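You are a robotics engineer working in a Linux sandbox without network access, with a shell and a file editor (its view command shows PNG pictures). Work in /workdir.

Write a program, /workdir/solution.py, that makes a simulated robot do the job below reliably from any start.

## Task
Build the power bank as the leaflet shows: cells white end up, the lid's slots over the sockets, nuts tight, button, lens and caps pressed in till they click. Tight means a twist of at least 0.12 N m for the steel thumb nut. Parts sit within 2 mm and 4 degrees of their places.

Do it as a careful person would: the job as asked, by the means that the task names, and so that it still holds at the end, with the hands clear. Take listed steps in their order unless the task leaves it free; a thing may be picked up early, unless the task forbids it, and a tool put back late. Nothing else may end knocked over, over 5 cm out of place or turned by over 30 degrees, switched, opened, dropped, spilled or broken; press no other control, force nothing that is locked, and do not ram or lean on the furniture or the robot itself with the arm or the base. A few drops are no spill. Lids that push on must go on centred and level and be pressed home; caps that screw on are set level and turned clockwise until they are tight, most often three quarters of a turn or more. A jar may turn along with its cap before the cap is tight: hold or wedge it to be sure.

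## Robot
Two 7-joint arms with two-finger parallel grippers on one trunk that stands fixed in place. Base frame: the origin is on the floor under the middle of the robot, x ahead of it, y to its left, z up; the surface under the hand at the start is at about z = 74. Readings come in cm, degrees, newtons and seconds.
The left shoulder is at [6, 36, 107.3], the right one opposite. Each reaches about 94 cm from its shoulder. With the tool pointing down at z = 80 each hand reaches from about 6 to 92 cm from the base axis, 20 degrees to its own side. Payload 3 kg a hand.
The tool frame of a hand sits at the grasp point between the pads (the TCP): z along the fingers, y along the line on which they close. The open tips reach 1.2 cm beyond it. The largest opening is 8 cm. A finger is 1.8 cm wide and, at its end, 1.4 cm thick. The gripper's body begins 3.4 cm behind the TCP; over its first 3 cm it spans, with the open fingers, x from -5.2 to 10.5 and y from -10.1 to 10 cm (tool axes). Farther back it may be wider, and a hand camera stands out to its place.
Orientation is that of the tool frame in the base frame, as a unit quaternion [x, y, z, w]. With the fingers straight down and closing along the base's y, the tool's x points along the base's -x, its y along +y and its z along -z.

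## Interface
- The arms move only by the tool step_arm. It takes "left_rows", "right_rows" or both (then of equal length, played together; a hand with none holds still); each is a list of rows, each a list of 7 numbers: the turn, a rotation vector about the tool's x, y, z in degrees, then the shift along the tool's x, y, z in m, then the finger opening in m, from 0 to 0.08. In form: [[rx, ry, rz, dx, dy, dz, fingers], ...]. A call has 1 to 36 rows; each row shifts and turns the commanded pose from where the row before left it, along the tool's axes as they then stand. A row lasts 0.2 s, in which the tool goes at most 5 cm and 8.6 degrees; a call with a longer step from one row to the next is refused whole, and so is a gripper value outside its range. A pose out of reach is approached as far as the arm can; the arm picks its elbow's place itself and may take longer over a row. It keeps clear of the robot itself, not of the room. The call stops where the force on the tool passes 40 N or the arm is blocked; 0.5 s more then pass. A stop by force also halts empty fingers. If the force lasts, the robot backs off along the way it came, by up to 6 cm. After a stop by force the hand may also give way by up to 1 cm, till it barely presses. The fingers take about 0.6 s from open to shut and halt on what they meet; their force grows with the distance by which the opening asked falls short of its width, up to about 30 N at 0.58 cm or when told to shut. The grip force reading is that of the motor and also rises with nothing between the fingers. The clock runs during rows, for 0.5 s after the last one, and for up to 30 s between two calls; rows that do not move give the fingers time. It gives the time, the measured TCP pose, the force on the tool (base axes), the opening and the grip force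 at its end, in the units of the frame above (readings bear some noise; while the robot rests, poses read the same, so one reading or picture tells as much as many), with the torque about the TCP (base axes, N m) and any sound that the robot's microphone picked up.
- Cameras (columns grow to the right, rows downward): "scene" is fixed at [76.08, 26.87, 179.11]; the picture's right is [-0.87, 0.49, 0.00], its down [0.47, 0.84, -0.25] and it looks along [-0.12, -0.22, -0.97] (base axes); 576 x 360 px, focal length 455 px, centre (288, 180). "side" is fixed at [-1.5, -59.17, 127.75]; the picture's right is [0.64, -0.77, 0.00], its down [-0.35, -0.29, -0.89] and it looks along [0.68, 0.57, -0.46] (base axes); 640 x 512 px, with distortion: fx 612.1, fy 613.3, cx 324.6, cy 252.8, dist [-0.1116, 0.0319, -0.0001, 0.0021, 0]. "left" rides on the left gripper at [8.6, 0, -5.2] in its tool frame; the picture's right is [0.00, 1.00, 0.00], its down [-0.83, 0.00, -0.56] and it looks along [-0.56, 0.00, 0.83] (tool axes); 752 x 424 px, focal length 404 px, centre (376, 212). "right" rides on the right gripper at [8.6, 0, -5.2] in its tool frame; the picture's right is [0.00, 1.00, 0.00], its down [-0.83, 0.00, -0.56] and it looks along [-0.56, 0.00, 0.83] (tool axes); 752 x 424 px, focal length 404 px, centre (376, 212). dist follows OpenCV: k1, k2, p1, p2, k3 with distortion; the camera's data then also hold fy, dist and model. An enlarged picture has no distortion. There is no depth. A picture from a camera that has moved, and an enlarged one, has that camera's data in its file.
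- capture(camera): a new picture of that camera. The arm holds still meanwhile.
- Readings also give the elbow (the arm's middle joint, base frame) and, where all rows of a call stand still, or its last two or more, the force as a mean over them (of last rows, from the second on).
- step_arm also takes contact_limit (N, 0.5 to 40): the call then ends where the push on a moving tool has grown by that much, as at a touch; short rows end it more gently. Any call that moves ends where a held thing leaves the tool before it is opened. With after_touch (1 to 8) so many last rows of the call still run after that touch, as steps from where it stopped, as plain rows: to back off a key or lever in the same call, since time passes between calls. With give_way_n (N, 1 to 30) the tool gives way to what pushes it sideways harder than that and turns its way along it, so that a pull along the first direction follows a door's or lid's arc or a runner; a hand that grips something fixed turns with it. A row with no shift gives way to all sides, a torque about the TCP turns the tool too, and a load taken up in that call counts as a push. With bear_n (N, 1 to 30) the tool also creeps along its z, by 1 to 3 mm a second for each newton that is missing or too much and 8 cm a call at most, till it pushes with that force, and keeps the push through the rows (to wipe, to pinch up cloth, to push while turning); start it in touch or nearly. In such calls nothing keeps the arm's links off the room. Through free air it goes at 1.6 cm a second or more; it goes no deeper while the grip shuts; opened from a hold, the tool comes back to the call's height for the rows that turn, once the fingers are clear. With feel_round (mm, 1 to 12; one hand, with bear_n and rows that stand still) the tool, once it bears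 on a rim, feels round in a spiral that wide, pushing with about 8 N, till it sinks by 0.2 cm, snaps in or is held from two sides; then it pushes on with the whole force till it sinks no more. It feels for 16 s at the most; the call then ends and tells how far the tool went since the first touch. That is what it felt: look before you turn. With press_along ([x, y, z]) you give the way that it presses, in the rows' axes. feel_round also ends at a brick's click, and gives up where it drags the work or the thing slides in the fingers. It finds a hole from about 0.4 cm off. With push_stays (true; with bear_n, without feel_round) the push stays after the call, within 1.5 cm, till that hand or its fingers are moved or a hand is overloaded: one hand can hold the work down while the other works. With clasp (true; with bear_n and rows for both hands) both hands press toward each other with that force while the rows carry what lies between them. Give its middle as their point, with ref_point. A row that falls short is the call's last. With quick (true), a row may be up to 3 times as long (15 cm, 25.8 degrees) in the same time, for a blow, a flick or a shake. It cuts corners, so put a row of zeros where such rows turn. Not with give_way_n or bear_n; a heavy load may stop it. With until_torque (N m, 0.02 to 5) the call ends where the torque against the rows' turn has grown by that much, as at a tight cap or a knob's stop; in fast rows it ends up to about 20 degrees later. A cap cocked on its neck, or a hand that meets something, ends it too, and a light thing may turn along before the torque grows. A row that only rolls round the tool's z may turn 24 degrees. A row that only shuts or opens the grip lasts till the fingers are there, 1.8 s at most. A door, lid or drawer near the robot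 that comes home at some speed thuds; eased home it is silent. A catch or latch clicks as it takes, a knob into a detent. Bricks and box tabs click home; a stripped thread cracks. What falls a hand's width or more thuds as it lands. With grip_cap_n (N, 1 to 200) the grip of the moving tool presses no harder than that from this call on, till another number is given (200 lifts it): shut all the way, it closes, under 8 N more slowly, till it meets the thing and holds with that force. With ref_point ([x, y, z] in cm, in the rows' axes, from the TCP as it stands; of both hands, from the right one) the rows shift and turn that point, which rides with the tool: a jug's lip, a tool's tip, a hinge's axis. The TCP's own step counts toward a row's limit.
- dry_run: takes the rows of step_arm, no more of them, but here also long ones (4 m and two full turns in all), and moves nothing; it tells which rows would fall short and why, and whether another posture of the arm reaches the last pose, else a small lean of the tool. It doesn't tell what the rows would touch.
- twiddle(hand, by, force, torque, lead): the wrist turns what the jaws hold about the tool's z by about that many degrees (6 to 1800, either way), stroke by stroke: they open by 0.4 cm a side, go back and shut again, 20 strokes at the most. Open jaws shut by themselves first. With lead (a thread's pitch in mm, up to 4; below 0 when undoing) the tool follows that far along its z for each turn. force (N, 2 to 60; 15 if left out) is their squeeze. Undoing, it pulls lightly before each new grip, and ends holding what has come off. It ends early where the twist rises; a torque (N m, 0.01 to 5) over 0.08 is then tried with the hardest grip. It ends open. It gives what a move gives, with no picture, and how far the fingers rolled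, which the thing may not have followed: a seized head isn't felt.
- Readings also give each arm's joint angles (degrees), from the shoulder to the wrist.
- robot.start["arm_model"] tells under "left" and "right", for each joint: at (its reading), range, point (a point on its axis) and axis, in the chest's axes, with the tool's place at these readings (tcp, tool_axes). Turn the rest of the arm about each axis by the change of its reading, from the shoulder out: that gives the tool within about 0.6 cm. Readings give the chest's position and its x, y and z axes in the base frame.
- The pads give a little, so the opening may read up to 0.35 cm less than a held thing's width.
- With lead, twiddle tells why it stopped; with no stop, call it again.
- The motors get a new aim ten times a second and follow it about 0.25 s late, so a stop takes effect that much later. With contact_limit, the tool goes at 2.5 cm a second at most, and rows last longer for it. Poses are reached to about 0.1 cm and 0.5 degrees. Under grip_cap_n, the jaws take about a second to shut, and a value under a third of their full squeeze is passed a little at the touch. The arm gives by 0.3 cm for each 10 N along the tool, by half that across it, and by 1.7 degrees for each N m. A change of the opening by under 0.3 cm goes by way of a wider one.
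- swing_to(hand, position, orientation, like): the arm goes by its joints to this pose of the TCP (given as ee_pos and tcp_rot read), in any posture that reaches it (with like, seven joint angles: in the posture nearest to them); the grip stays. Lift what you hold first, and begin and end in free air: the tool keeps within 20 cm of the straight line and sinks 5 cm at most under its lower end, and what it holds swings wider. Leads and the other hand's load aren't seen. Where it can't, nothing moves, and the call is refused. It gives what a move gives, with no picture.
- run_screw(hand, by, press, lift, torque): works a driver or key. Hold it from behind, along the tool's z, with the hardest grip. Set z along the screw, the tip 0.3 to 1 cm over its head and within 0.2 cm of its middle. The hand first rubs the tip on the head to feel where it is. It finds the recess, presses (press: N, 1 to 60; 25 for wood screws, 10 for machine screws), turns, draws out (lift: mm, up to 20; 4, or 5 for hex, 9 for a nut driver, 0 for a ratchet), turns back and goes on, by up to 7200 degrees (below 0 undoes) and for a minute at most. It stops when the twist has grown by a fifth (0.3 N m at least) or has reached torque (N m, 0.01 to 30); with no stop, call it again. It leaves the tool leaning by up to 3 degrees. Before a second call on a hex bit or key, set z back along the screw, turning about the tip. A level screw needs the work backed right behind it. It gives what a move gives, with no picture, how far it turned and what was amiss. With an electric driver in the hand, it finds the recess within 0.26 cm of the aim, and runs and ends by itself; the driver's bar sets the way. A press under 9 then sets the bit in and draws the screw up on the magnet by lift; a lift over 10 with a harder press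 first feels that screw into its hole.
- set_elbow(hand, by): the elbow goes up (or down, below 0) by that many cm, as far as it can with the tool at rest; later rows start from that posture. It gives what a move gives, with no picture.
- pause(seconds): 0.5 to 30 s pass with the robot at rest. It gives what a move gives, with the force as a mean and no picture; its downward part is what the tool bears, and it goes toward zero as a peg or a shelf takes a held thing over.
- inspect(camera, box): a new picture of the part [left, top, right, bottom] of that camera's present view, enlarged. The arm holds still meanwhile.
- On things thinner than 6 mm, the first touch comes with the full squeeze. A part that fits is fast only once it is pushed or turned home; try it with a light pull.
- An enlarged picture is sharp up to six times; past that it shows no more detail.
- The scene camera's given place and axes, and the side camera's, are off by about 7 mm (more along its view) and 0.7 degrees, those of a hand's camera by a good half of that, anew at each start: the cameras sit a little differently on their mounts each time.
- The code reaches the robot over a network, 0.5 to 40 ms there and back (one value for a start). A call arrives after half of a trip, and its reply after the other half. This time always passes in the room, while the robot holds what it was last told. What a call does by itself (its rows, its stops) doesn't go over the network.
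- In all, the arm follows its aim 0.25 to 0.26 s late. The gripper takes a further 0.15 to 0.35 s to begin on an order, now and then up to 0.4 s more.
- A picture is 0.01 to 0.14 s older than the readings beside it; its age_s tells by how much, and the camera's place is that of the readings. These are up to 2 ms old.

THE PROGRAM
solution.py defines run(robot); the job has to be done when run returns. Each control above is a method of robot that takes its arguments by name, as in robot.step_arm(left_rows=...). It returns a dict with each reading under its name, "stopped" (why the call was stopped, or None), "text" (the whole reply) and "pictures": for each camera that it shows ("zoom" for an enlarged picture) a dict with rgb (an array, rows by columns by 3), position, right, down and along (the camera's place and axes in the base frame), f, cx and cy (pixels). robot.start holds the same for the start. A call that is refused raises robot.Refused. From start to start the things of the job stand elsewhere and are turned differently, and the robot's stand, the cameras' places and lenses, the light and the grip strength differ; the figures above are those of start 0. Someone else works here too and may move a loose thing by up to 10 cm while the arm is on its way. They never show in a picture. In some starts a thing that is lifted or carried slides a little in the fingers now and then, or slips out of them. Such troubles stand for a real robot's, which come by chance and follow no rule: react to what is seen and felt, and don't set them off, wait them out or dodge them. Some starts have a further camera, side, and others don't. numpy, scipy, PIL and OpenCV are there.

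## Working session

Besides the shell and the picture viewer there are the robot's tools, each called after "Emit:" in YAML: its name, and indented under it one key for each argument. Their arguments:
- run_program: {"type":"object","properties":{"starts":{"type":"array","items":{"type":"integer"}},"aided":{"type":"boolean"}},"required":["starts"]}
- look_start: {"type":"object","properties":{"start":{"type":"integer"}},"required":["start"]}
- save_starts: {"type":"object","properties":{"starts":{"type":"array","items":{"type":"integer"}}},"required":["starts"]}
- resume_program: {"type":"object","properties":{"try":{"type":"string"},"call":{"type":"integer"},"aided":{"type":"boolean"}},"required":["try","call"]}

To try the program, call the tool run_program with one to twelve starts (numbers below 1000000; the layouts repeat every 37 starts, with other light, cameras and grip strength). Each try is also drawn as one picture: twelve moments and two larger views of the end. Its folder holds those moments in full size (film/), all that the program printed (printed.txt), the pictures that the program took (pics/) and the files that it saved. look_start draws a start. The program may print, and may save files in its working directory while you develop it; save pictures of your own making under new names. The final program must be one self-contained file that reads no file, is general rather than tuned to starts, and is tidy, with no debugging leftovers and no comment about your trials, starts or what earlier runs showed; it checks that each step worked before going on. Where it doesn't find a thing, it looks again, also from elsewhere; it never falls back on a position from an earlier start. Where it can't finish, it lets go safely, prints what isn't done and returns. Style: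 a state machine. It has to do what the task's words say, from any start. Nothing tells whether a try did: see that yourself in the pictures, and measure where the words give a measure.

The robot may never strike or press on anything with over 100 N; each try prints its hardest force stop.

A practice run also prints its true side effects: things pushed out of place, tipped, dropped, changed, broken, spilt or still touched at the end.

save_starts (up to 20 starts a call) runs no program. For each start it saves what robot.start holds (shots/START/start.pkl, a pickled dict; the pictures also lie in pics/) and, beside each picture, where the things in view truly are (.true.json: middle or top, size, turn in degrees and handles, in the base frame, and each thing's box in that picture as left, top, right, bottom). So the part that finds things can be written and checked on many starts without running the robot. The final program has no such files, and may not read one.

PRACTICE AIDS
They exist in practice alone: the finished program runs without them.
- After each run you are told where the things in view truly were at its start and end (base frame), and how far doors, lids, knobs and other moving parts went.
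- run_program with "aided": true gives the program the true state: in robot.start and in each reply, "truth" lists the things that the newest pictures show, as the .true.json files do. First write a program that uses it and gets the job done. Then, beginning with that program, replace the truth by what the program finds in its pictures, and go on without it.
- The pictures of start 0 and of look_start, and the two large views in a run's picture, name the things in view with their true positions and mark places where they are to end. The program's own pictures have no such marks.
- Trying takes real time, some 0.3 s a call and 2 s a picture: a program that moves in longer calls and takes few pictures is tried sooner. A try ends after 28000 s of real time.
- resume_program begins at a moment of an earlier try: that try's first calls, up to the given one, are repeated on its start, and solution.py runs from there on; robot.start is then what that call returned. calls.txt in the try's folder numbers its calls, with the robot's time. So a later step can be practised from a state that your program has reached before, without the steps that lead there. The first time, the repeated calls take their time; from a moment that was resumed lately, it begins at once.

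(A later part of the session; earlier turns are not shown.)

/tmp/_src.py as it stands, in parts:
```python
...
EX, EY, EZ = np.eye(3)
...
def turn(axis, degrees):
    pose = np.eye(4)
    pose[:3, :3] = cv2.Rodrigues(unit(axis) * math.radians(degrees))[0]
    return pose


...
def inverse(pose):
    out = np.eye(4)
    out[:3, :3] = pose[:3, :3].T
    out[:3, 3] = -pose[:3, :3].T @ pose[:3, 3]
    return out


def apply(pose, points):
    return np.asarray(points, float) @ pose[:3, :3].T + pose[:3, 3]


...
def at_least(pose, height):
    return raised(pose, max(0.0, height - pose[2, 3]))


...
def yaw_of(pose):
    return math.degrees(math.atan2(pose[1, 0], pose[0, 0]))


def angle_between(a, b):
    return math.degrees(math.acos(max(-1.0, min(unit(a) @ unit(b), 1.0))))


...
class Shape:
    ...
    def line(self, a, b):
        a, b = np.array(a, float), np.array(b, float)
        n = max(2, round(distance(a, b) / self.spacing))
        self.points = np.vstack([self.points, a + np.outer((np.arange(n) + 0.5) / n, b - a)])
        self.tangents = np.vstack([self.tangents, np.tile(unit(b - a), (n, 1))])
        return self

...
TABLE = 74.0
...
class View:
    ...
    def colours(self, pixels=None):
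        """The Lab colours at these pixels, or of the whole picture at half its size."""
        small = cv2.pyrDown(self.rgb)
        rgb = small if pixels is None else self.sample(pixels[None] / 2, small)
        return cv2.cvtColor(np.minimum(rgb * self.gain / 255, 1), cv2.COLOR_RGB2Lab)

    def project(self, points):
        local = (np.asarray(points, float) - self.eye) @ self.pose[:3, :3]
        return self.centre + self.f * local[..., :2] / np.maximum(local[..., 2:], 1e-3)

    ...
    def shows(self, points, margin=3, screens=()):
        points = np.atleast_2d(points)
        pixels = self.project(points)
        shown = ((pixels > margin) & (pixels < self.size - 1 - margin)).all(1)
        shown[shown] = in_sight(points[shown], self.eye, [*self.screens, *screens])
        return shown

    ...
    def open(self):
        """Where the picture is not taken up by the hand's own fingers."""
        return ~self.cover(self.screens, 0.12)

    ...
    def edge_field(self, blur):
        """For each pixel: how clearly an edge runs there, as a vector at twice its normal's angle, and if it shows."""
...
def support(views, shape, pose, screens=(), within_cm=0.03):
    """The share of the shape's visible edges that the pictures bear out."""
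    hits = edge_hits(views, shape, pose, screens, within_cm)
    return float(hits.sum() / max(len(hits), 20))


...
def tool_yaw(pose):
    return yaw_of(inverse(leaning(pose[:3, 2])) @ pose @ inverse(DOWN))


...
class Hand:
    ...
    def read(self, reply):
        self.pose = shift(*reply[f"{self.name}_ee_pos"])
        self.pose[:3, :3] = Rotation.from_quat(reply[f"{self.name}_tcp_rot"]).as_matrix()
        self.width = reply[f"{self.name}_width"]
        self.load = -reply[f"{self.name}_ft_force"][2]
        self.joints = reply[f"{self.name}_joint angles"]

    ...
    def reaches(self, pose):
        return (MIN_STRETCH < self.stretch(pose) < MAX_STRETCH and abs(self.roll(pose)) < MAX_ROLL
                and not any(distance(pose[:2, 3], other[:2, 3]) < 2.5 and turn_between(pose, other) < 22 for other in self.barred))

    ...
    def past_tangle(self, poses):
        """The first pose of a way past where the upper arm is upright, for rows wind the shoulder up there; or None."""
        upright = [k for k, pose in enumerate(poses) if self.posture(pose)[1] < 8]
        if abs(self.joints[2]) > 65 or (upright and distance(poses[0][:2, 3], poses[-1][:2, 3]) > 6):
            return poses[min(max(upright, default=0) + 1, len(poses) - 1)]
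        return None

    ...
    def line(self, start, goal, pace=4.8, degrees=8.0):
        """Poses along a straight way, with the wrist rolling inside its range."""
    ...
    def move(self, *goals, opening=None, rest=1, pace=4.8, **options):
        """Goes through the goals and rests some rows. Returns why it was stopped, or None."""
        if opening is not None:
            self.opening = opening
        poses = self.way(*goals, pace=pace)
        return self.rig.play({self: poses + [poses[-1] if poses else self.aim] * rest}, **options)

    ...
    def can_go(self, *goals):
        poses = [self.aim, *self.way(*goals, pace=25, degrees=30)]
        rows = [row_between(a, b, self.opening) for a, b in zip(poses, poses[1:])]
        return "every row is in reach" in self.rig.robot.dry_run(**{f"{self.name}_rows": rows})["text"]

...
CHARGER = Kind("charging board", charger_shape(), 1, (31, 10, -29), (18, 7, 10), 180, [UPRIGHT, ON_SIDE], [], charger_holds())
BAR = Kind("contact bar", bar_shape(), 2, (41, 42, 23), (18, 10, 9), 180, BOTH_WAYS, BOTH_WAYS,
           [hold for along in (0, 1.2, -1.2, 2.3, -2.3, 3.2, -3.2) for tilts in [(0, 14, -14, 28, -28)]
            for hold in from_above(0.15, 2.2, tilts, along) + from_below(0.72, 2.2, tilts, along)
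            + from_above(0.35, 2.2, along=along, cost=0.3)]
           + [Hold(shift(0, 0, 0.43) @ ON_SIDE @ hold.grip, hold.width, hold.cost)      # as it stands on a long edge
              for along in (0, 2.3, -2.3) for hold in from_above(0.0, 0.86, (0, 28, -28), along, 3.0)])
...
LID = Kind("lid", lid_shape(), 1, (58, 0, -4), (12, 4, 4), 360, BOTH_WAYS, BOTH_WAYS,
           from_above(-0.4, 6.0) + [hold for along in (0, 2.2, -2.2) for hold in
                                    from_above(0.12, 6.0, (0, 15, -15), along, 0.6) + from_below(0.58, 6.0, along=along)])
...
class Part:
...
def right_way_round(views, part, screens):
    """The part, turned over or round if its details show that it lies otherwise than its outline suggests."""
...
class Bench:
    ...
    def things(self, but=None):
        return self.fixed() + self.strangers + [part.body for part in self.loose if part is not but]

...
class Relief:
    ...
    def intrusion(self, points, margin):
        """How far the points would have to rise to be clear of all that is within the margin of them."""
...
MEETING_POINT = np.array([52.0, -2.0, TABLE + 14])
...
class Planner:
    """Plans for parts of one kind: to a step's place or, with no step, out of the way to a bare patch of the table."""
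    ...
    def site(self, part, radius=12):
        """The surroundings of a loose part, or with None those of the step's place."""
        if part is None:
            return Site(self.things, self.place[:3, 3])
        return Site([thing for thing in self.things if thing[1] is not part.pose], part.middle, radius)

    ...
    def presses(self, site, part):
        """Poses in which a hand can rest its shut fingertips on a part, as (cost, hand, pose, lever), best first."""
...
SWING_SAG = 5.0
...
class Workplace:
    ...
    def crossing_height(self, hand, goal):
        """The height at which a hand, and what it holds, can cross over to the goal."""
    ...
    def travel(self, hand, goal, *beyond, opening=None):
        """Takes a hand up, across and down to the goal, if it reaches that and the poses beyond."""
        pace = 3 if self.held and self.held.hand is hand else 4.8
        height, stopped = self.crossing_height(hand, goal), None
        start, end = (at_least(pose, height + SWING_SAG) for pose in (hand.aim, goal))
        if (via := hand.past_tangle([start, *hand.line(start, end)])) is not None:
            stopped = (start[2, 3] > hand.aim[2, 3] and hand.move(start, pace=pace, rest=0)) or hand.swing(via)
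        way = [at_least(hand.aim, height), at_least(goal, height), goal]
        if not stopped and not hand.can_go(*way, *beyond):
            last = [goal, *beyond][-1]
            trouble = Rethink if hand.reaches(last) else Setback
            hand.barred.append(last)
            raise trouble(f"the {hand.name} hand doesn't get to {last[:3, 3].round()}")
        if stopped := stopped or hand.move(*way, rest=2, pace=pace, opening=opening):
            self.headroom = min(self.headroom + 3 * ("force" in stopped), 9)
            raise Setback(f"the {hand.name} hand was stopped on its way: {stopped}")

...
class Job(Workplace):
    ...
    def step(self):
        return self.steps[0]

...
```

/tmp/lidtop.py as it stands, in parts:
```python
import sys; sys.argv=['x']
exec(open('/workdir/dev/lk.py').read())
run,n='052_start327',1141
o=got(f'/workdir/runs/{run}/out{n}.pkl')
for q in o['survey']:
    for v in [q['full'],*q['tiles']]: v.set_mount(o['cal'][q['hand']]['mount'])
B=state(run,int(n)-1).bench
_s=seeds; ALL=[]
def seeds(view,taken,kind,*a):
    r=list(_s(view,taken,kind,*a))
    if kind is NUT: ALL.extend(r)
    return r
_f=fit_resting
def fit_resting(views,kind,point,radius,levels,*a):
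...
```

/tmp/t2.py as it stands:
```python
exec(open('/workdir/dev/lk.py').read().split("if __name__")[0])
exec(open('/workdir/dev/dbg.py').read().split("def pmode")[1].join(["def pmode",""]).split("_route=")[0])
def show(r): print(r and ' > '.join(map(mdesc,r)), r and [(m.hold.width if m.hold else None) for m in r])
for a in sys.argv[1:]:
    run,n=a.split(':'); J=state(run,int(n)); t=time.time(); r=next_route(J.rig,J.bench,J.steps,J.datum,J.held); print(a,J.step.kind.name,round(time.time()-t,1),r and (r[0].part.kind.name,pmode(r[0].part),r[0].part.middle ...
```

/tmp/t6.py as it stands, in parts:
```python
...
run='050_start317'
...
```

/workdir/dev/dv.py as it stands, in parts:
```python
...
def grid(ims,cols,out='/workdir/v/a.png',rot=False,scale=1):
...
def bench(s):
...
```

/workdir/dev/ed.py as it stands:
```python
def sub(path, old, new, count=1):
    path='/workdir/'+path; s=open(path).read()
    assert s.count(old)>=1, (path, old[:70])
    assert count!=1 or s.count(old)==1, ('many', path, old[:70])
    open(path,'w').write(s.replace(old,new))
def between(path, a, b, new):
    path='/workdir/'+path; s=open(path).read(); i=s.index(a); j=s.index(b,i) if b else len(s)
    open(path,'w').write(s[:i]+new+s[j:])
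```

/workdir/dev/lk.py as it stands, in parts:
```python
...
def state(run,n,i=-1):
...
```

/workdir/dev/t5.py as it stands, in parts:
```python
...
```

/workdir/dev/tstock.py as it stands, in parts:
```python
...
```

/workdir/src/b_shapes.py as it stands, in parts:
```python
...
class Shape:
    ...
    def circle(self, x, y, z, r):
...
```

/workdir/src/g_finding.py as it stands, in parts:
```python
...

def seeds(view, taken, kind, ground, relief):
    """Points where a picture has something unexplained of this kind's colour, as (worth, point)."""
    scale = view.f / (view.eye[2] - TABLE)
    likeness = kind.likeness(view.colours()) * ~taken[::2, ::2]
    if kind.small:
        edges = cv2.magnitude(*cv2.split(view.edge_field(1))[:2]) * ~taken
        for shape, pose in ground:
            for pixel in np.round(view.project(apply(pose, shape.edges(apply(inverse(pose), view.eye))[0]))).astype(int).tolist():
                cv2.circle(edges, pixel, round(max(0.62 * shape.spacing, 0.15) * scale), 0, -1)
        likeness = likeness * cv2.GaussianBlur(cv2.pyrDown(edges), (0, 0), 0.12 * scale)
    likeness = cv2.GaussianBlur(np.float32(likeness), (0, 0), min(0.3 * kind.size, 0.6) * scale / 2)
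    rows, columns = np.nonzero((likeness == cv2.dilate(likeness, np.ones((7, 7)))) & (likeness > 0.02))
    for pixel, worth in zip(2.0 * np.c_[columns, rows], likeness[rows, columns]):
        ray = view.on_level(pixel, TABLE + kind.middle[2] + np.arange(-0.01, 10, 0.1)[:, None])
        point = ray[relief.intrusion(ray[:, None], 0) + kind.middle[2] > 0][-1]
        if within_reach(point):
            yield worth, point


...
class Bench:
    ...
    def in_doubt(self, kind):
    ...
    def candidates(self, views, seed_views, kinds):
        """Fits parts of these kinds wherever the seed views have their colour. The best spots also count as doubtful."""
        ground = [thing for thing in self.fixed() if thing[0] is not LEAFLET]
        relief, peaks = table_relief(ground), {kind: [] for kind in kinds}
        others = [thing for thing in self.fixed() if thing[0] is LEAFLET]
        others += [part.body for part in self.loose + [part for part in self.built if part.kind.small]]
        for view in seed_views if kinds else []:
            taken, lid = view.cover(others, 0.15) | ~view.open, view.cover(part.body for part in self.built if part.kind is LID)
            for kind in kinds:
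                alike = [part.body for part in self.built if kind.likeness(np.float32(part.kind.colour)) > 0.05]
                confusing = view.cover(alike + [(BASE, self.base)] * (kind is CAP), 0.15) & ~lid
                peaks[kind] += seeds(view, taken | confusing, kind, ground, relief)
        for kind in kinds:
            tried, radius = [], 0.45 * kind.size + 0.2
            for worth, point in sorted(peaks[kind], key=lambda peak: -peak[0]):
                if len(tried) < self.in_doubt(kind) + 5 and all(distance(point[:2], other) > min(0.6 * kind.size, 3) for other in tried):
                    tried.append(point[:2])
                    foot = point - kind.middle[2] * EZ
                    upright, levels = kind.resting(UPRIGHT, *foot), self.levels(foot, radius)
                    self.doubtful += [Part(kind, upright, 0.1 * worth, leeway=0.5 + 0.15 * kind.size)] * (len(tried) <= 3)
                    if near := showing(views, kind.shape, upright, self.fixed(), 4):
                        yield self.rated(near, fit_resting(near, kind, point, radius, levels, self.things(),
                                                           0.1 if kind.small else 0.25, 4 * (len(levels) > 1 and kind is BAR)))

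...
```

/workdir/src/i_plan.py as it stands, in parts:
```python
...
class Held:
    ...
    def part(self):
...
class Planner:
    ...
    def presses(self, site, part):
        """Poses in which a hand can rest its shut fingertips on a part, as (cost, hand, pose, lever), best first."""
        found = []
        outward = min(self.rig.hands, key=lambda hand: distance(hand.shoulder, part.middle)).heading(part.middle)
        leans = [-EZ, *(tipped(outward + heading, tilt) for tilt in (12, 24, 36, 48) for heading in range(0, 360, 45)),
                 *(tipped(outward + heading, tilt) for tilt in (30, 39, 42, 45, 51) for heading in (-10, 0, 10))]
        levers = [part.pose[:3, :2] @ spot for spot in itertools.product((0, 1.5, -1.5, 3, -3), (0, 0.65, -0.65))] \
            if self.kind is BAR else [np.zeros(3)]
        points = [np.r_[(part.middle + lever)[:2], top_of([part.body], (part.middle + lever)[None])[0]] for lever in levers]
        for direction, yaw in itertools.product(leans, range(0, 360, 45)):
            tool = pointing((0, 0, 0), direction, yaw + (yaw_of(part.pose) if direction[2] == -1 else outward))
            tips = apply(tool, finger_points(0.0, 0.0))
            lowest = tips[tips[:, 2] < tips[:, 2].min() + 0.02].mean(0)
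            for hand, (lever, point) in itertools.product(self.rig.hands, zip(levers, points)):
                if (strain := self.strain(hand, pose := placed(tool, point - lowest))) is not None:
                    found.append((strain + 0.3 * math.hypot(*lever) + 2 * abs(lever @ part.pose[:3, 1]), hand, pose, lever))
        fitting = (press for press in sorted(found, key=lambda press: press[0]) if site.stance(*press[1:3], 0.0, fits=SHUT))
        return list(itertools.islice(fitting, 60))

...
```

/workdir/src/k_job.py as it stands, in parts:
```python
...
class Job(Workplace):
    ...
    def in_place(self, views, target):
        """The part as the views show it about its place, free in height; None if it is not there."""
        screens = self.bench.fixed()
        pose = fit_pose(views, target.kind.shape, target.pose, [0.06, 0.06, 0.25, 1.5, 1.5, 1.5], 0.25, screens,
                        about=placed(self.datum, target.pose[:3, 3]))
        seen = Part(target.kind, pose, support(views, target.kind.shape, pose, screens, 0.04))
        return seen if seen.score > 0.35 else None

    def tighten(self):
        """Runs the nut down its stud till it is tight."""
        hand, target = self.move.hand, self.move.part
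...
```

```bash
cd /workdir; export OMP_NUM_THREADS=1; grep -n -A22 "^def in_sight" src/b_shapes.py; cat > /tmp/e2.py <<'E'
import sys; sys.path.insert(0,'/workdir/dev')
from ed import *
sub('src/g_finding.py','''def seeds(view, taken, kind, ground, relief):
    """Points where a picture has something unexplained of this kind's colour, as (worth, point)."""
    scale = view.f / (view.eye[2] - TABLE)
    likeness = kind.likeness(view.colours()) * ~taken[::2, ::2]
    if kind.small:
        edges = cv2.magnitude(*cv2.split(view.edge_field(1))[:2]) * ~taken
        for shape, pose in ground:
            for pixel in np.round(view.project(apply(pose, shape.edges(apply(inverse(pose), view.eye))[0]))).astype(int).tolist():
                cv2.circle(edges, pixel, round(max(0.62 * shape.spacing, 0.15) * scale), 0, -1)
        likeness = likeness * cv2.GaussianBlur(cv2.pyrDown(edges), (0, 0), 0.12 * scale)
''','''def strange_edges(view, things):
    """How clearly each pixel has an edge that is none of these things'."""
    edges = cv2.magnitude(*cv2.split(view.edge_field(1))[:2])
    covers = [thing for thing in things if thing[0] is LID.shape]
    for shape, pose in things:
        points = apply(pose, shape.edges(apply(inverse(pose), view.eye))[0])
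        points = points[view.shows(points + 0.8 * EZ, -9, covers)]
        for pixel in np.round(view.project(points)).astype(int).tolist():
            cv2.circle(edges, pixel, round(max(0.62 * shape.spacing, 0.15) * view.scale(pose[:3, 3])), 0, -1)
    return edges


def seeds(view, taken, kind, ground, relief):
    """Points where a picture has something unexplained of this kind's colour, as (worth, point)."""
    scale = view.f / (view.eye[2] - TABLE)
    likeness = kind.likeness(view.colours()) * ~taken[::2, ::2]
    if kind.small:
        likeness = likeness * cv2.GaussianBlur(cv2.pyrDown(strange_edges(view, ground) * ~taken), (0, 0), 0.12 * scale)
''')
sub('src/g_finding.py','''len(tried) < self.in_doubt(kind) + 5 and''','''len(tried) < self.in_doubt(kind) + 5 + 5 * kind.small and''')
E
python /tmp/e2.py; python /tmp/lidtop.py
```

```text
142:def in_sight(points, eye, things, grow=0.04):
143-    """Which of the points the eye sees past these things, each a (shape, pose)."""
144-    shown = np.ones(len(points), bool)
145-    if len(points):
146-        middle = points.mean(0)
147-        sight, girth = middle - eye, np.linalg.norm(points - middle, axis=1).max()
148-        for shape, pose in things:
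149-            centre = apply(pose, shape.ball[0]) - eye
150-            nearest = sight * max(0.0, min(centre @ sight / (sight @ sight), 1.0))
151-            if shown.any() and distance(centre, nearest) < shape.ball[1] + girth:
152-                back = inverse(pose)
153-                shown[shown] = ~shape.hides(apply(back, points[shown]), apply(back, eye), grow)
154-    return shown
155-
156-
nut [ 96.2 -54.1  74.6] [74.] 1 -> [ 96.3 -54.3  74.9] 0.61 0.96
nut [ 69.2 -10.5  84.1] [83.52] 2 -> [ 69.9 -10.8  84.2] 0.65 0.75
nut [ 70.5 -10.3  84.1] [83.52] 2 -> [ 69.9 -10.8  84.2] 0.65 0.75
nut [66.5 -4.4 75.1] [74.5 74. ] 4 -> [67.5 -4.6 74.8] 0.58 0.43
nut [ 72.5 -13.7  75.1] [74.5  74.97] 3 -> [ 71.3 -14.1  75.3] 0.22 0.22
nut [72.6 -5.9 75.1] [74.5 74. ] 3 -> [72.8 -6.  74.9] 0.36 0.72
nut [62.1 18.4 76.5] [75.95] 4 -> [63.2 19.7 76.8] 0.44 0.49
nut [ 69.2 -17.3  75.1] [74.51 74.22] 4 -> [ 69.1 -17.8  75.4] 0.55 0.83
nut [ 66.6 -15.3  75.1] [74.5  74.97] 4 -> [ 66.9 -14.3  75.3] 0.23 0.23
nut [60.6 19.9 75.2] [74.   75.95] 4 -> [61.6 19.4 74.7] 0.0 0.43
nut [64.4 -8.4 74.8] [74.  74.5] 4 -> [65.3 -8.  74.8] 0.5 0.72
0.195 [ 96.2 -54.1  74.6]; 0.167 [ 69.2 -10.5  84.1]; 0.133 [ 70.5 -10.3  84.1]; 0.122 [66.5 -4.4 75.1]; 0.121 [69.2 -9.9 84.1]; 0.119 [ 72.5 -13.7  75.1]; 0.117 [72.6 -5.9 75.1]; 0.106 [62.1 18.4 76.5]; 0.105 [ 70.  -10.5  84.1]; 0.102 [ 69.2 -17.3  75.1]; 0.102 [ 66.6 -15.3  75.1]; 0.102 [60.6 19.9 75.2]; 0.102 [ 69.3 -17.4  75.1]; 0.092 [60.5 19.9 75.2]; 0.09 [64.4 -8.4 74.8]; 0.086 [66.3 -4.1 75.1]; 0.085 [70.4 20.  76.1]; 0.082 [69.2 -1.7 74.7]; 0.082 [62.  18.7 76.5]; 0.08 [35.3 54.8 74.6]; 0.076 [ 71.8 -16.1  75.1]; 0.074 [62.  18.7 76.5]; 0.074 [90.9 39.3 74.6]; 0.073 [ 64.6 -14.2  75.1]; 0.073 [60.5 19.9 74.9]; 0.072 [91.3 41.7 74.6]; 0.071 [40.2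 58.4 74.6]; 0.07 [91.7 37.  74.6]; 0.069 [ 64.4 -14.9  74.8]; 0.068 [71.6 -3.6 74.8]; [(np.float32(0.045), array([71.5, -5.2, 83.3])), (np.float32(0.036), array([70.6, -9. , 84.1])), (np.float32(0.035), array([69.3, -5.8, 84.1])), (np.float32(0.022), array([68.7, -8.1, 84.1])), (np.float32(0.03), array([68. , -9.5, 84.1])), (np.float32(0.041), array([66.5, -5.2, 83.4])), (np.float32(0.027), array([71.6, -5.7, 84.1])), (np.float32(0.021), array([ 71.6, -14.7,  84.1])), (np.float32(0.105), array([ 70. , -10.5,  84.1])), (np.float32(0.02), array([ 69. , -14.2,  84.1])), (np.float32(0.021), array([ 68.7, -13.6,  84.6])), (np.float32(0.022), array([ 66.2, -14.7,  84.1])), (np.float32(0.026), array([66.1, -5.7, 84.1])), (np.float32(0.035), array([71.6, -5.2, 83.4])), (np.float32(0.045), array([70.8, -9.9, 84.1])), (np.float32(0.042), array([69.4, -5.9, 84.1])), (np.float32(0.121), array([69.2, -9.9, 84.1])), (np.float32(0.045), array([66.4, -5.2, 83.1])), (np.float32(0.025), array([72. , -5.7, 84.1])), (np.float32(0.036), array([ 72. , -14.6,  84.1])), (np.float32(0.133), array([ 70.5, -10.3,  84.1])), (np.float32(0.167), array([ 69.2, -10.5,  84.1])), (np.float32(0.021), array([ 69.1, -14.4,  84.1])), (np.float32(0.026), array([ 66.6, -14.9,  83.8]))]
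```

```bash
cd /workdir; export OMP_NUM_THREADS=1; cat > /tmp/e3.py <<'E'
import sys; sys.path.insert(0,'/workdir/dev')
from ed import *
sub('src/i_plan.py','''        levers = [part.pose[:3, :2] @ spot for spot in itertools.product((0, 1.5, -1.5, 3, -3), (0, 0.65, -0.65))] \\
            if self.kind is BAR else [np.zeros(3)]
''','''        levers = [np.zeros(3)]
        if self.kind is BAR:
            levers = [part.pose[:3, :2] @ spot for spot in itertools.product((0, 1.5, -1.5, 3, -3), (0, 0.65, -0.65))]
        if self.kind in (LID, CHARGER):
            levers += [turn(EZ, angle)[:3, 0] * reach for angle in range(0, 360, 45) for reach in (1.2, 2.2)]
''')
sub('src/k_job.py','''        seen = Part(target.kind, pose, support(views, target.kind.shape, pose, screens, 0.04))
        return seen if seen.score > 0.35 else None
''','''        seen = Part(target.kind, pose, support(views, target.kind.shape, pose, screens, 0.04))
        if seen.score <= 0.35:
            return None
        return right_way_round(views, seen, screens) if seen.kind.symmetry == 360 else seen
''')
E
python /tmp/e3.py; python /tmp/t2.py 052_start331:635 052_start331:692 052_start331:748; for i in 13 11 8; do python dev/tdrop.py $i 24 5; done
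```

```text
052_start331:635 lid 0.3 ('lid', '+z~9', array([81.4, -7.8, 75.6])) pickRt5y126o7.40^0.00c17.6 > put_downRt5y81o7.40^0.00c5.6 [np.float64(6.0), np.float64(6.0)]
052_start331:692 lid 1.0 None None None
052_start331:748 lid 1.4 None None None
lid {'pick>carr': 12, 'pick>hand>carr': 5, 'pick>put_>pick>hand>carr': 4, 'pick>put_': 1, 'pick>hand>hand>carr': 1}
socket board {'pick>put_>pick>hand>carr': 6, 'pick>carr': 14, 'pick>hand>carr': 3, 'pick>put_': 1}
050_start311 +y [6. 8. 0.] [ 87. -16.  74.] -118 None 1s
charging board {'pick>hand>hand>carr': 9, 'pick>hand>carr': 12, 'pick>put_': 1, None: 1, 'drag': 1}
```

```bash
cd /workdir; export OMP_NUM_THREADS=1; cat > /tmp/dr.py <<'E'
import sys; A=sys.argv[1:]; sys.argv=['x']
exec(open('/workdir/dev/lk.py').read())
run,n=A[0].split(':'); J=state(run,int(n)); k=J.step.kind; part=[p for p in J.bench.loose if p.kind is k][0]
P=Planner(J.rig,J.bench.things(),k,J.step,J.place); site=P.site(part,26)
pr=P.presses(site,part); print(len(pr),[(round(c,1),h.name,round(angle_between(t[:3,2],-EZ)),round(tool_yaw(t)),l.round(1)) for c,h,t,l in pr[:6]])
R=Relief(J.bench.things(),part.middle,26,.1); im=np.uint8(np.clip(R.widened[0]*20+40*(R.widened[0]>0),0,255)); im=cv2.applyColorMap(im,cv2.COLORMAP_TURBO)
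grid([np.ascontiguousarray(im.transpose(1,0,2)[::-1,::-1])],1,scale=1.3)
print(part.middle,yaw_of(part.pose),'stuck',site.fine.intrusion(part.skin,0))
E
python /tmp/dr.py 052_start331:748
```

```text
1 [(np.float64(5.5), 'right', 24, 114, array([-0. , -2.2,  0. ]))]
[82.395 -2.259 74.348] -78.53149038445916 stuck 0.00597653713319346
```

View /workdir/v/a.png

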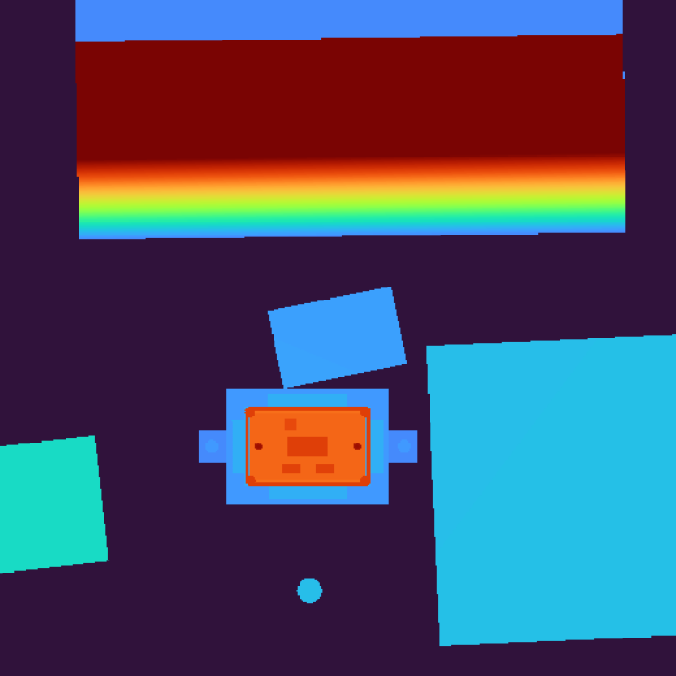

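```bash
cd /workdir; export OMP_NUM_THREADS=1; cat > /tmp/e3.py <<'E'
import sys; sys.path.insert(0,'/workdir/dev')
from ed import *
sub('src/i_plan.py','''        if self.kind is BAR:
            levers = [part.pose[:3, :2] @ spot for spot in itertools.product((0, 1.5, -1.5, 3, -3), (0, 0.65, -0.65))]
        if self.kind in (LID, CHARGER):
            levers += [turn(EZ, angle)[:3, 0] * reach for angle in range(0, 360, 45) for reach in (1.2, 2.2)]
''','''        if self.kind in (BAR, LID, CHARGER):
            spans = sorted((part.pose[:3, :3] * np.ptp(self.kind.shape.skin, axis=0)).T, key=np.linalg.norm)
            levers = [a * spans[2] + b * spans[1] for a in (0, 0.18, -0.18, 0.37, -0.37) for b in (0, 0.3, -0.3)]
''')
sub('src/i_plan.py','''        for direction, yaw in itertools.product(leans, range(0, 360, 45)):''','''        for direction, yaw in itertools.product(leans, np.arange(0, 360, 22.5)):''')
sub('src/i_plan.py','''0.3 * math.hypot(*lever) + 2 * abs(lever @ part.pose[:3, 1]), hand''','''0.3 * math.hypot(*lever) + 2 * abs(lever @ part.pose[:3, 1]) * (self.kind is BAR), hand''')
E
python /tmp/e3.py; python /tmp/dr.py 052_start331:748; python /tmp/t2.py 052_start331:692 052_start331:748
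```

```text
3 [(np.float64(4.7), 'right', 24, 114, array([-1.1, -3.8, -0. ])), (np.float64(5.1), 'right', 24, 114, array([ 0.7, -3.5, -0. ])), (np.float64(5.3), 'right', 24, 159, array([ 2.5, -3.1, -0. ]))]
[82.395 -2.259 74.348] -78.53149038445916 stuck 0.00597653713319346
052_start331:692 lid 1.5 ('lid', '+z', array([83.9, -4.8, 74.3])) dragRt30y179o0.00^0.00c36.7 [None]
052_start331:748 lid 1.9 None None None
```

```bash
cd /workdir; export OMP_NUM_THREADS=1; W=250 dev/lg 052_start330 862 890 | grep -v "^==" | cut -c1-250;
```

```text
 #862 1490s step L1 50.84,-1.02,18.56 err[-0. 0.04 -0. ] F[-0.2 0.2 0. ] w0.58 q-43,56,72,135,155,36,64 {'grip_cap_n': 25.0} 
 #863 1491s step R3 52.30,-3.08,18.20 err[0.09 0.04 -0.05] F[0.1 0.2 0. ] w2.5 q11,15,18,142,151,58,-71 
 #864 1493s step R3 51.33,-4.33,18.32 err[0. -0.02 -0.17] F[1.5 0.8 -0.1] w2.5 q10,13,17,145,150,59,-70 
 #865 1494s step R2 45.94,-11.26,19.85 err[-0.11 0.19 -0.05] F[0.7 0.2 -0.8] w2.5 q6,0,15,160,144,64,-66 
 #866 1494s step R2 46.00,-11.35,27.32 err[-0.05 0.1 0.07] F[0.5 -0.4 -0.1] w2.5 q8,-15,15,161,142,55,-54 
 #867 1498s swin R0 42.00,-48.01,34.03 err[-4.05 -36.56 6.78] F[0.3 -1.6 1.3] w2.5 q-19,-30,0,147,0,63,-18 
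 #869 1500s step R5 41.98,-47.98,34.04 err[-0.02 0.02 0.04] F[-0.1 -0.1 -0.1] w2.5 q-19,-30,0,147,0,63,-18 
 route ('button', '-x', ([52. , -2. , 93.2])) hand_overRt90y-8o2.50^0.00c4.9 > carryRt0y89o2.70^0.00c0.1
 #870 1501s step L2 50.85,-1.04,24.08 err[0.01 0.02 0.15] F[0.3 0.9 0.1] w0.55 q-48,51,80,136,160,32,65 
 #871 1502s swin L0 50.91,-1.04,24.00 err[0.07 0.02 0.07] F[-0.6 0.7 0.1] w0.56 q-48,55,80,135,160,30,69 
 #872 dry left hand would fall short: row 5, 6, 7, 8 (row 5: joint 5, 7 at its end (1 is at the shoulder); short by 0.2 cm and 15.0 degrees; another posture of the arm reaches the last pose)
!! SETBACK the left hand doesn't get to [52. -0. 93.]
 route ('button', '-x~30', ([52. , -2. , 94.12])) hand_overRt94y23o2.50^0.00c5.1 > carryRt0y89o2.70^0.00c0.1
 #873 1503s step L1 50.91,-1.00,24.25 err[0.01 0.04 0.04] F[-0.6 0.5 0.3] w0.57 q-49,55,81,135,160,29,69 
 #874 1504s swin L0 50.99,-0.99,24.25 err[0.09 0.05 0.04] F[-0.2 0.8 0.3] w0.57 q-49,58,81,134,158,26,74 
 #875 dry left hand would fall short: row 5, 6, 7 (row 5: joint 2, 7 at its end (1 is at the shoulder); short by 0.8 cm and 23.0 degrees; another posture of the arm reaches the last pose)
!! SETBACK the left hand doesn't get to [52. -0. 94.]
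 route ('button', '-x~30', ([52. , -2. , 92.31])) hand_overRt86y-36o2.50^0.00c5.2 > carryRt0y89o2.70^0.00c0.1
 #876 1506s swin L0 50.98,-1.01,24.18 err[0.02 -0.01 -0.03] F[-0.5 -0.4 0.5] w0.56 q-50,62,82,133,159,24,78 
 #877 dry left hand would fall short: row 4, 5, 6, 7, 8, 9 (row 4: joint 5, 7 at its end (1 is at the shoulder); short by 0.0 cm and 5.0 degrees; another posture of the arm reaches the last pose)
!! SETBACK the left hand doesn't get to [52. -0. 92.]
 route ('button', '+y~31', ([52. , -2. , 95.29])) hand_overRt97y56o2.50^0.00c5.5 > carryRt0y89o2.70^0.00c0.1
 #878 1507s step L1 50.99,-0.98,24.87 err[-0.02 -0. -0.06] F[-0.4 0.4 -0.7] w0.57 q-50,61,82,133,159,23,78 
 #879 swing_to REFUSED it found no way there; nothing moved
 #880 dry left hand would fall short: row 4, 5, 6 (row 4: joint 2, 7 at its end (1 is at the shoulder); short by 0.6 cm and 14.0 degrees; another posture of the arm reaches the last pose)
!! SETBACK the left hand doesn't get to [52. -0. 95.]
 route ('button', '+y~8', ([52. , -2. , 95.94])) hand_overRt98y90o2.50^0.00c5.9 > carryRt0y89o2.70^0.00c0.1
 #881 1508s step L1 51.00,-0.95,25.42 err[-0.01 0.03 0.09] F[0.1 0.8 0. ] w0.57 q-50,59,83,133,159,24,80 
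 #882 swing_to REFUSED it found no way there; nothing moved
 #883 dry left hand would fall short: row 3, 4, 5 (row 3: joint 2 at its end (1 is at the shoulder); short by 0.4 cm and 6.0 degrees; another posture of the arm reaches the last pose)
!! SETBACK the left hand doesn't get to [52. -0. 96.]
 route ('button', '+y~31', ([52. , -2. , 95.29])) hand_overRt97y124o2.50^0.00c6.4 > carryRt0y89o2.70^0.00c0.1
 #884 swing_to REFUSED it found no way there; nothing moved
 #885 dry left hand would fall short: row 3, 4, 5 (row 3: joint 2, 5 at its end (1 is at the shoulder); short by 0.3 cm and 3.0 degrees; another posture of the arm reaches the last pose)
!! SETBACK the left hand doesn't get to [52. -0. 95.]
 route ('button', '+x~15', ([52. , -2. , 92.92])) hand_overRt88y-158o2.50^0.00c6.9 > carryRt0y89o2.70^0.00c0.1
 #886 1510s swin L0 51.04,-0.95,25.27 err[0.03 0.03 -0.06] F[-0.7 0. -1.2] w0.55 q-50,59,83,132,156,21,80 
 #888 1516s step L22 51.79,-0.41,18.85 err[-0.12 -0.01 -0.05] F[-0.1 0.2 0.1] w0.54 q-41,57,66,126,68,41,106 
 #889 1521s swin R0 51.70,-19.58,28.81 err[9.7 28.42 -5.19] F[-0.1 0.2 0.8] w2.5 q-68,10,66,135,66,77,-208 
```

```bash
cd /workdir; export OMP_NUM_THREADS=1; W=170 dev/ev 052_start332 780 1000 | grep -v "^==" | cut -c1-170; grep -h "^!! SETBACK" runs/05[012]*/log.txt | sed -E 's/\[.*//; s/left hand|right hand/hand/g; s/row [0-9]+//' | cut -c12-75 | sort | uniq -c | sort -rn
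```

```text
 route ('sleeve', '+z', ([74. , 5. , 78.93])) carryLt0y-90o6.87^0.00c0.8
 #788 1048s step L14 73.99,4.94,18.23 err[-0.01 -0.11 0.16] F[0.2 0. 0.1] w0.01  INJECTED left the tool
!! SETBACK the left hand was stopped on its way: the held thing left the tool
 stock cap+z@84.9,-35.5:0.96 lid+z@79.7,-25.9:0.92 cap+z@66.1,7.7:0.82 nut+z@65.3,15.8:0.78 lens-z@66.9,-0.7:0.67 butt-z@61.3,0.1:0.62 nut+z@69.5,-21.9:0.71 slee+y@75.9,1
 look#834 examine nut score 1.00 moved [-0.02 0.08 0.01 0.01 0. 0.03]
 look#851 examine sleeve score 0.72 moved [0.04 -0.37 0.9 -8.86 -0.43 0.05]
 route ('sleeve', '+y~9', ([75.89, 14.63, 77.49])) pickLt7y-116o7.90^0.00c18.0 > put_downLt7y-86o8.00^0.00c5.2
 look#854 hover sleeve score 0.97 moved [0.09 0.07 0.03 0.07 -0.01 0.41]
!! SETBACK the left hand didn't get hold of the sleeve
 stock cap+z@84.9,-35.5:0.98 cap+z@66.1,7.7:0.95 lid+z@79.7,-25.9:0.93 nut+z@69.4,-21.8:0.78 nut+z@65.3,15.8:0.70 butt-z@61.3,0.1:0.69 lens-z@66.9,-0.7:0.67 slee+y@78.6,1
 look#909 examine sleeve score 0.81 moved [-0.02 -0.1 0.14 -0.61 1.96 -0.23]
 route ('sleeve', '+y', ([78.6 , 17.34, 77.11])) pickLt0y-35o8.00^0.00c17.3 > put_downLt0y-80o8.00^0.00c5.0
 look#912 hover sleeve score 0.79 moved [-0.04 0.01 -0.01 0.08 0.04 -0.12]
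!! SETBACK the left hand didn't get hold of the sleeve
 stock cap+z@66.1,7.7:0.97 cap+z@84.9,-35.5:0.94 nut+z@65.3,15.8:0.82 lid+z@79.7,-25.9:0.78 nut+z@69.4,-21.8:0.67 lens-z@66.9,-0.7:0.63 butt-z@61.3,0.1:0.53 slee+y@81.6,1
 look#966 examine sleeve score 0.81 moved [-0.02 0.05 -0.05 -0.2 -0.07 -0.15]
 route ('sleeve', '+y', ([81.56, 15.73, 76.96])) dragLt12y-15o0.00^0.00c32.7
 look#969 hover sleeve score 0.99 moved [-0. -0. -0.02 -0.04 0.03 0.05]
 look#986 examine sleeve score 0.74 moved [0.52 1.02 0. 0.02 -0. 0.61]
 route ('sleeve', '+y', ([84.99, 23.85, 76.95])) dragLt24y-54o0.00^0.00c32.9
 look#989 hover sleeve score 0.80 moved [-0.02 -0.03 -0.03 -0.06 0.1 -0.17]
     23 the hand was stopped on its way: the held thing left the tool
     15 the hand was stopped on its way: stopped in  (hand): the held th
      8 the hand doesn't get to 
      7 the hand met something on its way down to the sleeve
      6 the cell didn't get down to the table
      5 there is no way to get the lid to its place
      5 the socket board lies otherwise than it was thought to
      5 the hand didn't get hold of the sleeve
      5 the hand didn't get hold of the contact bar
      4 there is no way to get the charging board to its place
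      4 no lens is to be seen
      3 the hand didn't get hold of the charging board
      3 the hand didn't get hold of the cap
      3 the hand didn't get hold of the button
      2 there is no way to get the nut to its place
      2 the sleeve is not where it was seen
      2 the nut didn't come along: stopped in  (hand): the held thing le
      2 the lid lies otherwise than it was thought to
      2 the hand didn't get hold of the nut
      2 the hand didn't get hold of the lid
      2 the contact bar lies otherwise than it was thought to
      2 no nut is to be seen
      2 no cell is to be seen
      1 the socket board is not where it was seen
      1 the nut lies otherwise than it was thought to
      1 the hand was stopped on its way: the arm fell short
      1 the charging board lies otherwise than it was thought to
```

```bash
cd /workdir; export OMP_NUM_THREADS=1; cat > /tmp/e4.py <<'E'
import sys; sys.path.insert(0,'/workdir/dev')
from ed import *
sub('src/j_looking.py','''        pace = 3 if self.held and self.held.hand is hand else 4.8
        height, stopped = self.crossing_height(hand, goal), None
        start, end = (at_least(pose, height + SWING_SAG) for pose in (hand.aim, goal))
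        if (via := hand.past_tangle([start, *hand.line(start, end)])) is not None:
            stopped = (start[2, 3] > hand.aim[2, 3] and hand.move(start, pace=pace, rest=0)) or hand.swing(via)
        way = [at_least(hand.aim, height), at_least(goal, height), goal]
        if not stopped and not hand.can_go(*way, *beyond):
            last = [goal, *beyond][-1]
            trouble = Rethink if hand.reaches(last) else Setback
            hand.barred.append(last)
            raise trouble(f"the {hand.name} hand doesn't get to {last[:3, 3].round()}")
        if stopped := stopped or hand.move(*way, rest=2, pace=pace, opening=opening):
''','''        def way():
            return at_least(hand.aim, height), at_least(goal, height), goal

        def swing(via):
            return (start[2, 3] > hand.aim[2, 3] + 0.1 and hand.move(start, pace=pace, rest=0)) or hand.swing(via)

        pace = 3 if self.held and self.held.hand is hand else 4.8
        height, stopped = self.crossing_height(hand, goal), None
        start, end = (at_least(pose, height + SWING_SAG) for pose in (hand.aim, goal))
        if (via := hand.past_tangle([start, *hand.line(start, end)])) is not None:
            stopped = swing(via)
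        if not stopped and not hand.can_go(*way(), *beyond):
            stopped = goal[0, 3] < MEETING_POINT[0] + 10 and swing(end)     # only where there is room for another posture
            if not stopped and not hand.can_go(*way(), *beyond):
                last = [goal, *beyond][-1]
                trouble = Rethink if hand.reaches(last) else Setback
                hand.barred.append(last)
                raise trouble(f"the {hand.name} hand doesn't get to {last[:3, 3].round()}")
        if stopped := stopped or hand.move(*way(), rest=2, pace=pace, opening=opening):
''')
E
python /tmp/e4.py; cat > dev/o.py <<'E'
C=('carry',)
CUT=70
DROPS={s:[(i,C,t) for i,t in v] for s,v in {
335:[(14,.7),(16,.7),(11,.3)],336:[(15,.75),(17,.7),(8,.7)],337:[(18,.7),(13,.6),(8,.75)],338:[(19,.75),(14,.8),(11,.6)],
339:[(16,.8),(17,.8),(12,.6)],340:[(15,.85),(18,.85),(13,.75)],341:[(9,.7),(10,.7),(19,.9)],342:[(3,.7),(11,.7),(17,.9)]}.items()}
E
cat dev/mk; dev/mk dev/dbg.py dev/o.py; cat /tmp/t5.py | head -30; python -m pyflakes /tmp/_src.py 2>&1 | head
```

```text
#!/bin/bash
cd /workdir; cat src/*.py dev/xl.py "$@" > solution.py; python3 -m py_compile solution.py && wc -l solution.py
2878 solution.py
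exec(open('/workdir/dev/lk.py').read().split("if __name__")[0])
from types import SimpleNamespace as NS
def mk(L):
    V=L['views']; W=Workplace.__new__(Workplace); h=NS(pose=V[0].tool,width=V[0].width,zoom=lambda *a:V[0],name='x')
    W.rig=NS(drops=0); W.held=Held(h,L['k'],Hold(inverse(L['before'])@h.pose,h.width,0)); return W,(NS(zoom=lambda *a:V[1]) if len(V)>1 else None)
n=0
for run in sorted(os.listdir('runs')):
    if run<'044' or not os.path.exists(f'runs/{run}/looks.pkl'): continue
    log=open(f'runs/{run}/log.txt').read()
    for L in looks(run):
        if L['tag']=='two':
            W,o=mk(L); ok=W.measure_hold(o); P=W.held.part.pose; d=distance(apply(P,L['k'].middle),apply(L['after'],L['k'].middle))
            if not ok or d>.07 or angle_between(P[:3,2],L['after'][:3,2])>2: print(run,L['n'],L['kind'],'two',ok,'differs',round(d,2),round(angle_between(P[:3,2],L['after'][:3,2]),1),(P-L['before'])[:3,3].round(2))
        if L['tag']=='hand':
            W,_=mk(L); was='SLID' in log.split(f"look#{L['n']} hand")[1].split('\n')[1]; now=W.has_slid()
            if was!=now: print(run,L['n'],L['kind'],'hand',was,'->',now)
python3.13: No module named pyflakes
```

```bash
cd /workdir; export OMP_NUM_THREADS=1; sed "s/run<'044'/run<'050'/; s/for L in looks(run):/for L in [L for k in('socket board','lid') for L in looks(run,kind=k)]:/; s/if not ok or d>.07/if not ok or turn_between(P,L['after'])>5 or d>.07/" /tmp/t5.py > /tmp/t6.py; time python /tmp/t6.py; python dev/tstock.py 052_start327 052_start333 052_start334 2>&1 | cut -c1-420
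```

```text
052_start333 767 socket board two True differs 0.0 0.1 [-0.01 -0.05 -0.01]
052_start333 786 socket board hand False -> True
052_start327 41s missing [] 
  unsure char+z@76.2,-27.0,3.4:0.91 cont+z@79.6,-2.5,0.4:0.88 cont+z~23@59.5,-48.6,1.6:0.86 cap+z@81.8,-33.3,0.7:0.94 cap+z@62.7,-0.9,0.7:0.76 nut+z@73.2,-29.6,2.0:0.75 lens-z@35.8,-41.4,0.7:0.71 butt-z@42.5,-22.9,0.6:0.64 nut+y@54.6,-37.7,0.9:0.52 
  doubtful cont+z@79.6,-2.5,0.4:0.88 cont+z~23@59.5,-48.6,1.6:0.85 cap+z@62.7,-0.9,0.7:0.76 nut+y@36.0,-41.0,0.9:0.51 nut+y@65.4,-6.8,1.8:0.50 nut+y@70.2,-15.7,0.9:0.47 cap-x@94.0,41.8,0.8:0.47 nut+y@65.4,-14.4,1.8:0.42 char+z@75.9,-27.0,3.4:0.42 nut+y@72.7,-11.4,1.8:0.41 nut+y@72.7,-8.5,1.8:0.39 cap-x@35.3,55.6,0.8:0.38 lens+y@95.9,-54.6,0.8:0.38 slee+z@85.8,18.1,3.9:0.36 char+z@85.0,14.8,3.0:0.26 char+z@93.1,36.1,3
052_start333 37s missing [] 
  unsure char+z@76.2,-12.0,3.4:0.53 cont+z~7@60.7,-37.8,0.5:0.83 cont+z@81.6,-18.2,0.5:0.69 cap+z@45.2,-18.7,0.7:0.92 cap+z@56.0,-2.0,0.7:0.90 nut+z@39.2,-23.0,0.6:0.77 nut+z@62.9,18.7,0.6:0.77 butt-z@54.2,-14.0,0.7:0.61 lens-z@50.3,-8.3,0.7:0.58 
  doubtful cont+z@60.7,-37.8,0.4:0.74 cont+z@81.7,-18.2,0.5:0.67 cont+z@81.7,-18.2,0.5:0.66 slee+z@77.5,24.5,3.9:0.63 slee+z@77.5,24.5,3.9:0.63 slee+z@77.5,24.5,3.9:0.60 slee+z@77.5,24.5,3.9:0.60 nut+y@65.3,1.6,1.4:0.50 cap+z@40.5,-60.0,0.7:0.46 cap+z@39.2,-60.3,0.7:0.42 nut-z@50.3,-8.3,0.6:0.42 nut+y~34@95.6,-37.5,0.8:0.41 nut+y@72.5,6.3,1.9:0.41 nut+y@69.4,12.8,0.9:0.41 nut+y@97.0,-41.0,0.9:0.40 lens+y~34@49.3,-59.
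052_start334 39s missing [] 
  unsure char+z@75.1,-23.6,3.4:0.82 cont+z@44.7,-42.0,0.4:0.80 cont+z@58.6,-10.0,0.4:0.68 cap+z@73.9,-51.1,0.7:0.98 cap+z@78.2,-5.0,0.7:0.74 butt-z@84.6,-35.3,0.7:0.73 nut+z@65.3,-33.5,2.0:0.72 nut+y@96.3,-49.7,0.9:0.61 lens-z@61.4,-1.2,0.7:0.57 
  doubtful cont+z@44.7,-42.0,0.4:0.79 cont+z@44.7,-42.0,0.4:0.78 slee+z@82.0,28.1,3.9:0.72 cont+z@58.6,-10.0,0.4:0.68 nut+z@71.7,-20.8,2.0:0.60 slee+z@82.1,28.2,3.9:0.54 cap+y~34@65.6,24.4,2.5:0.49 cap-z@65.3,15.8,2.7:0.48 nut+y@69.9,0.5,1.1:0.45 nut+y~34@69.1,-12.0,1.1:0.40 nut-z@61.5,-1.2,0.6:0.38 slee+z@82.6,28.2,3.9:0.38 lens+y@96.9,-52.0,0.8:0.38 lens+z@65.3,-33.5,2.1:0.35 nut+y@72.5,-6.5,1.7:0.35 char+y@94.4,44
real	0m6.173s
user	0m5.956s
sys	0m0.122s
```

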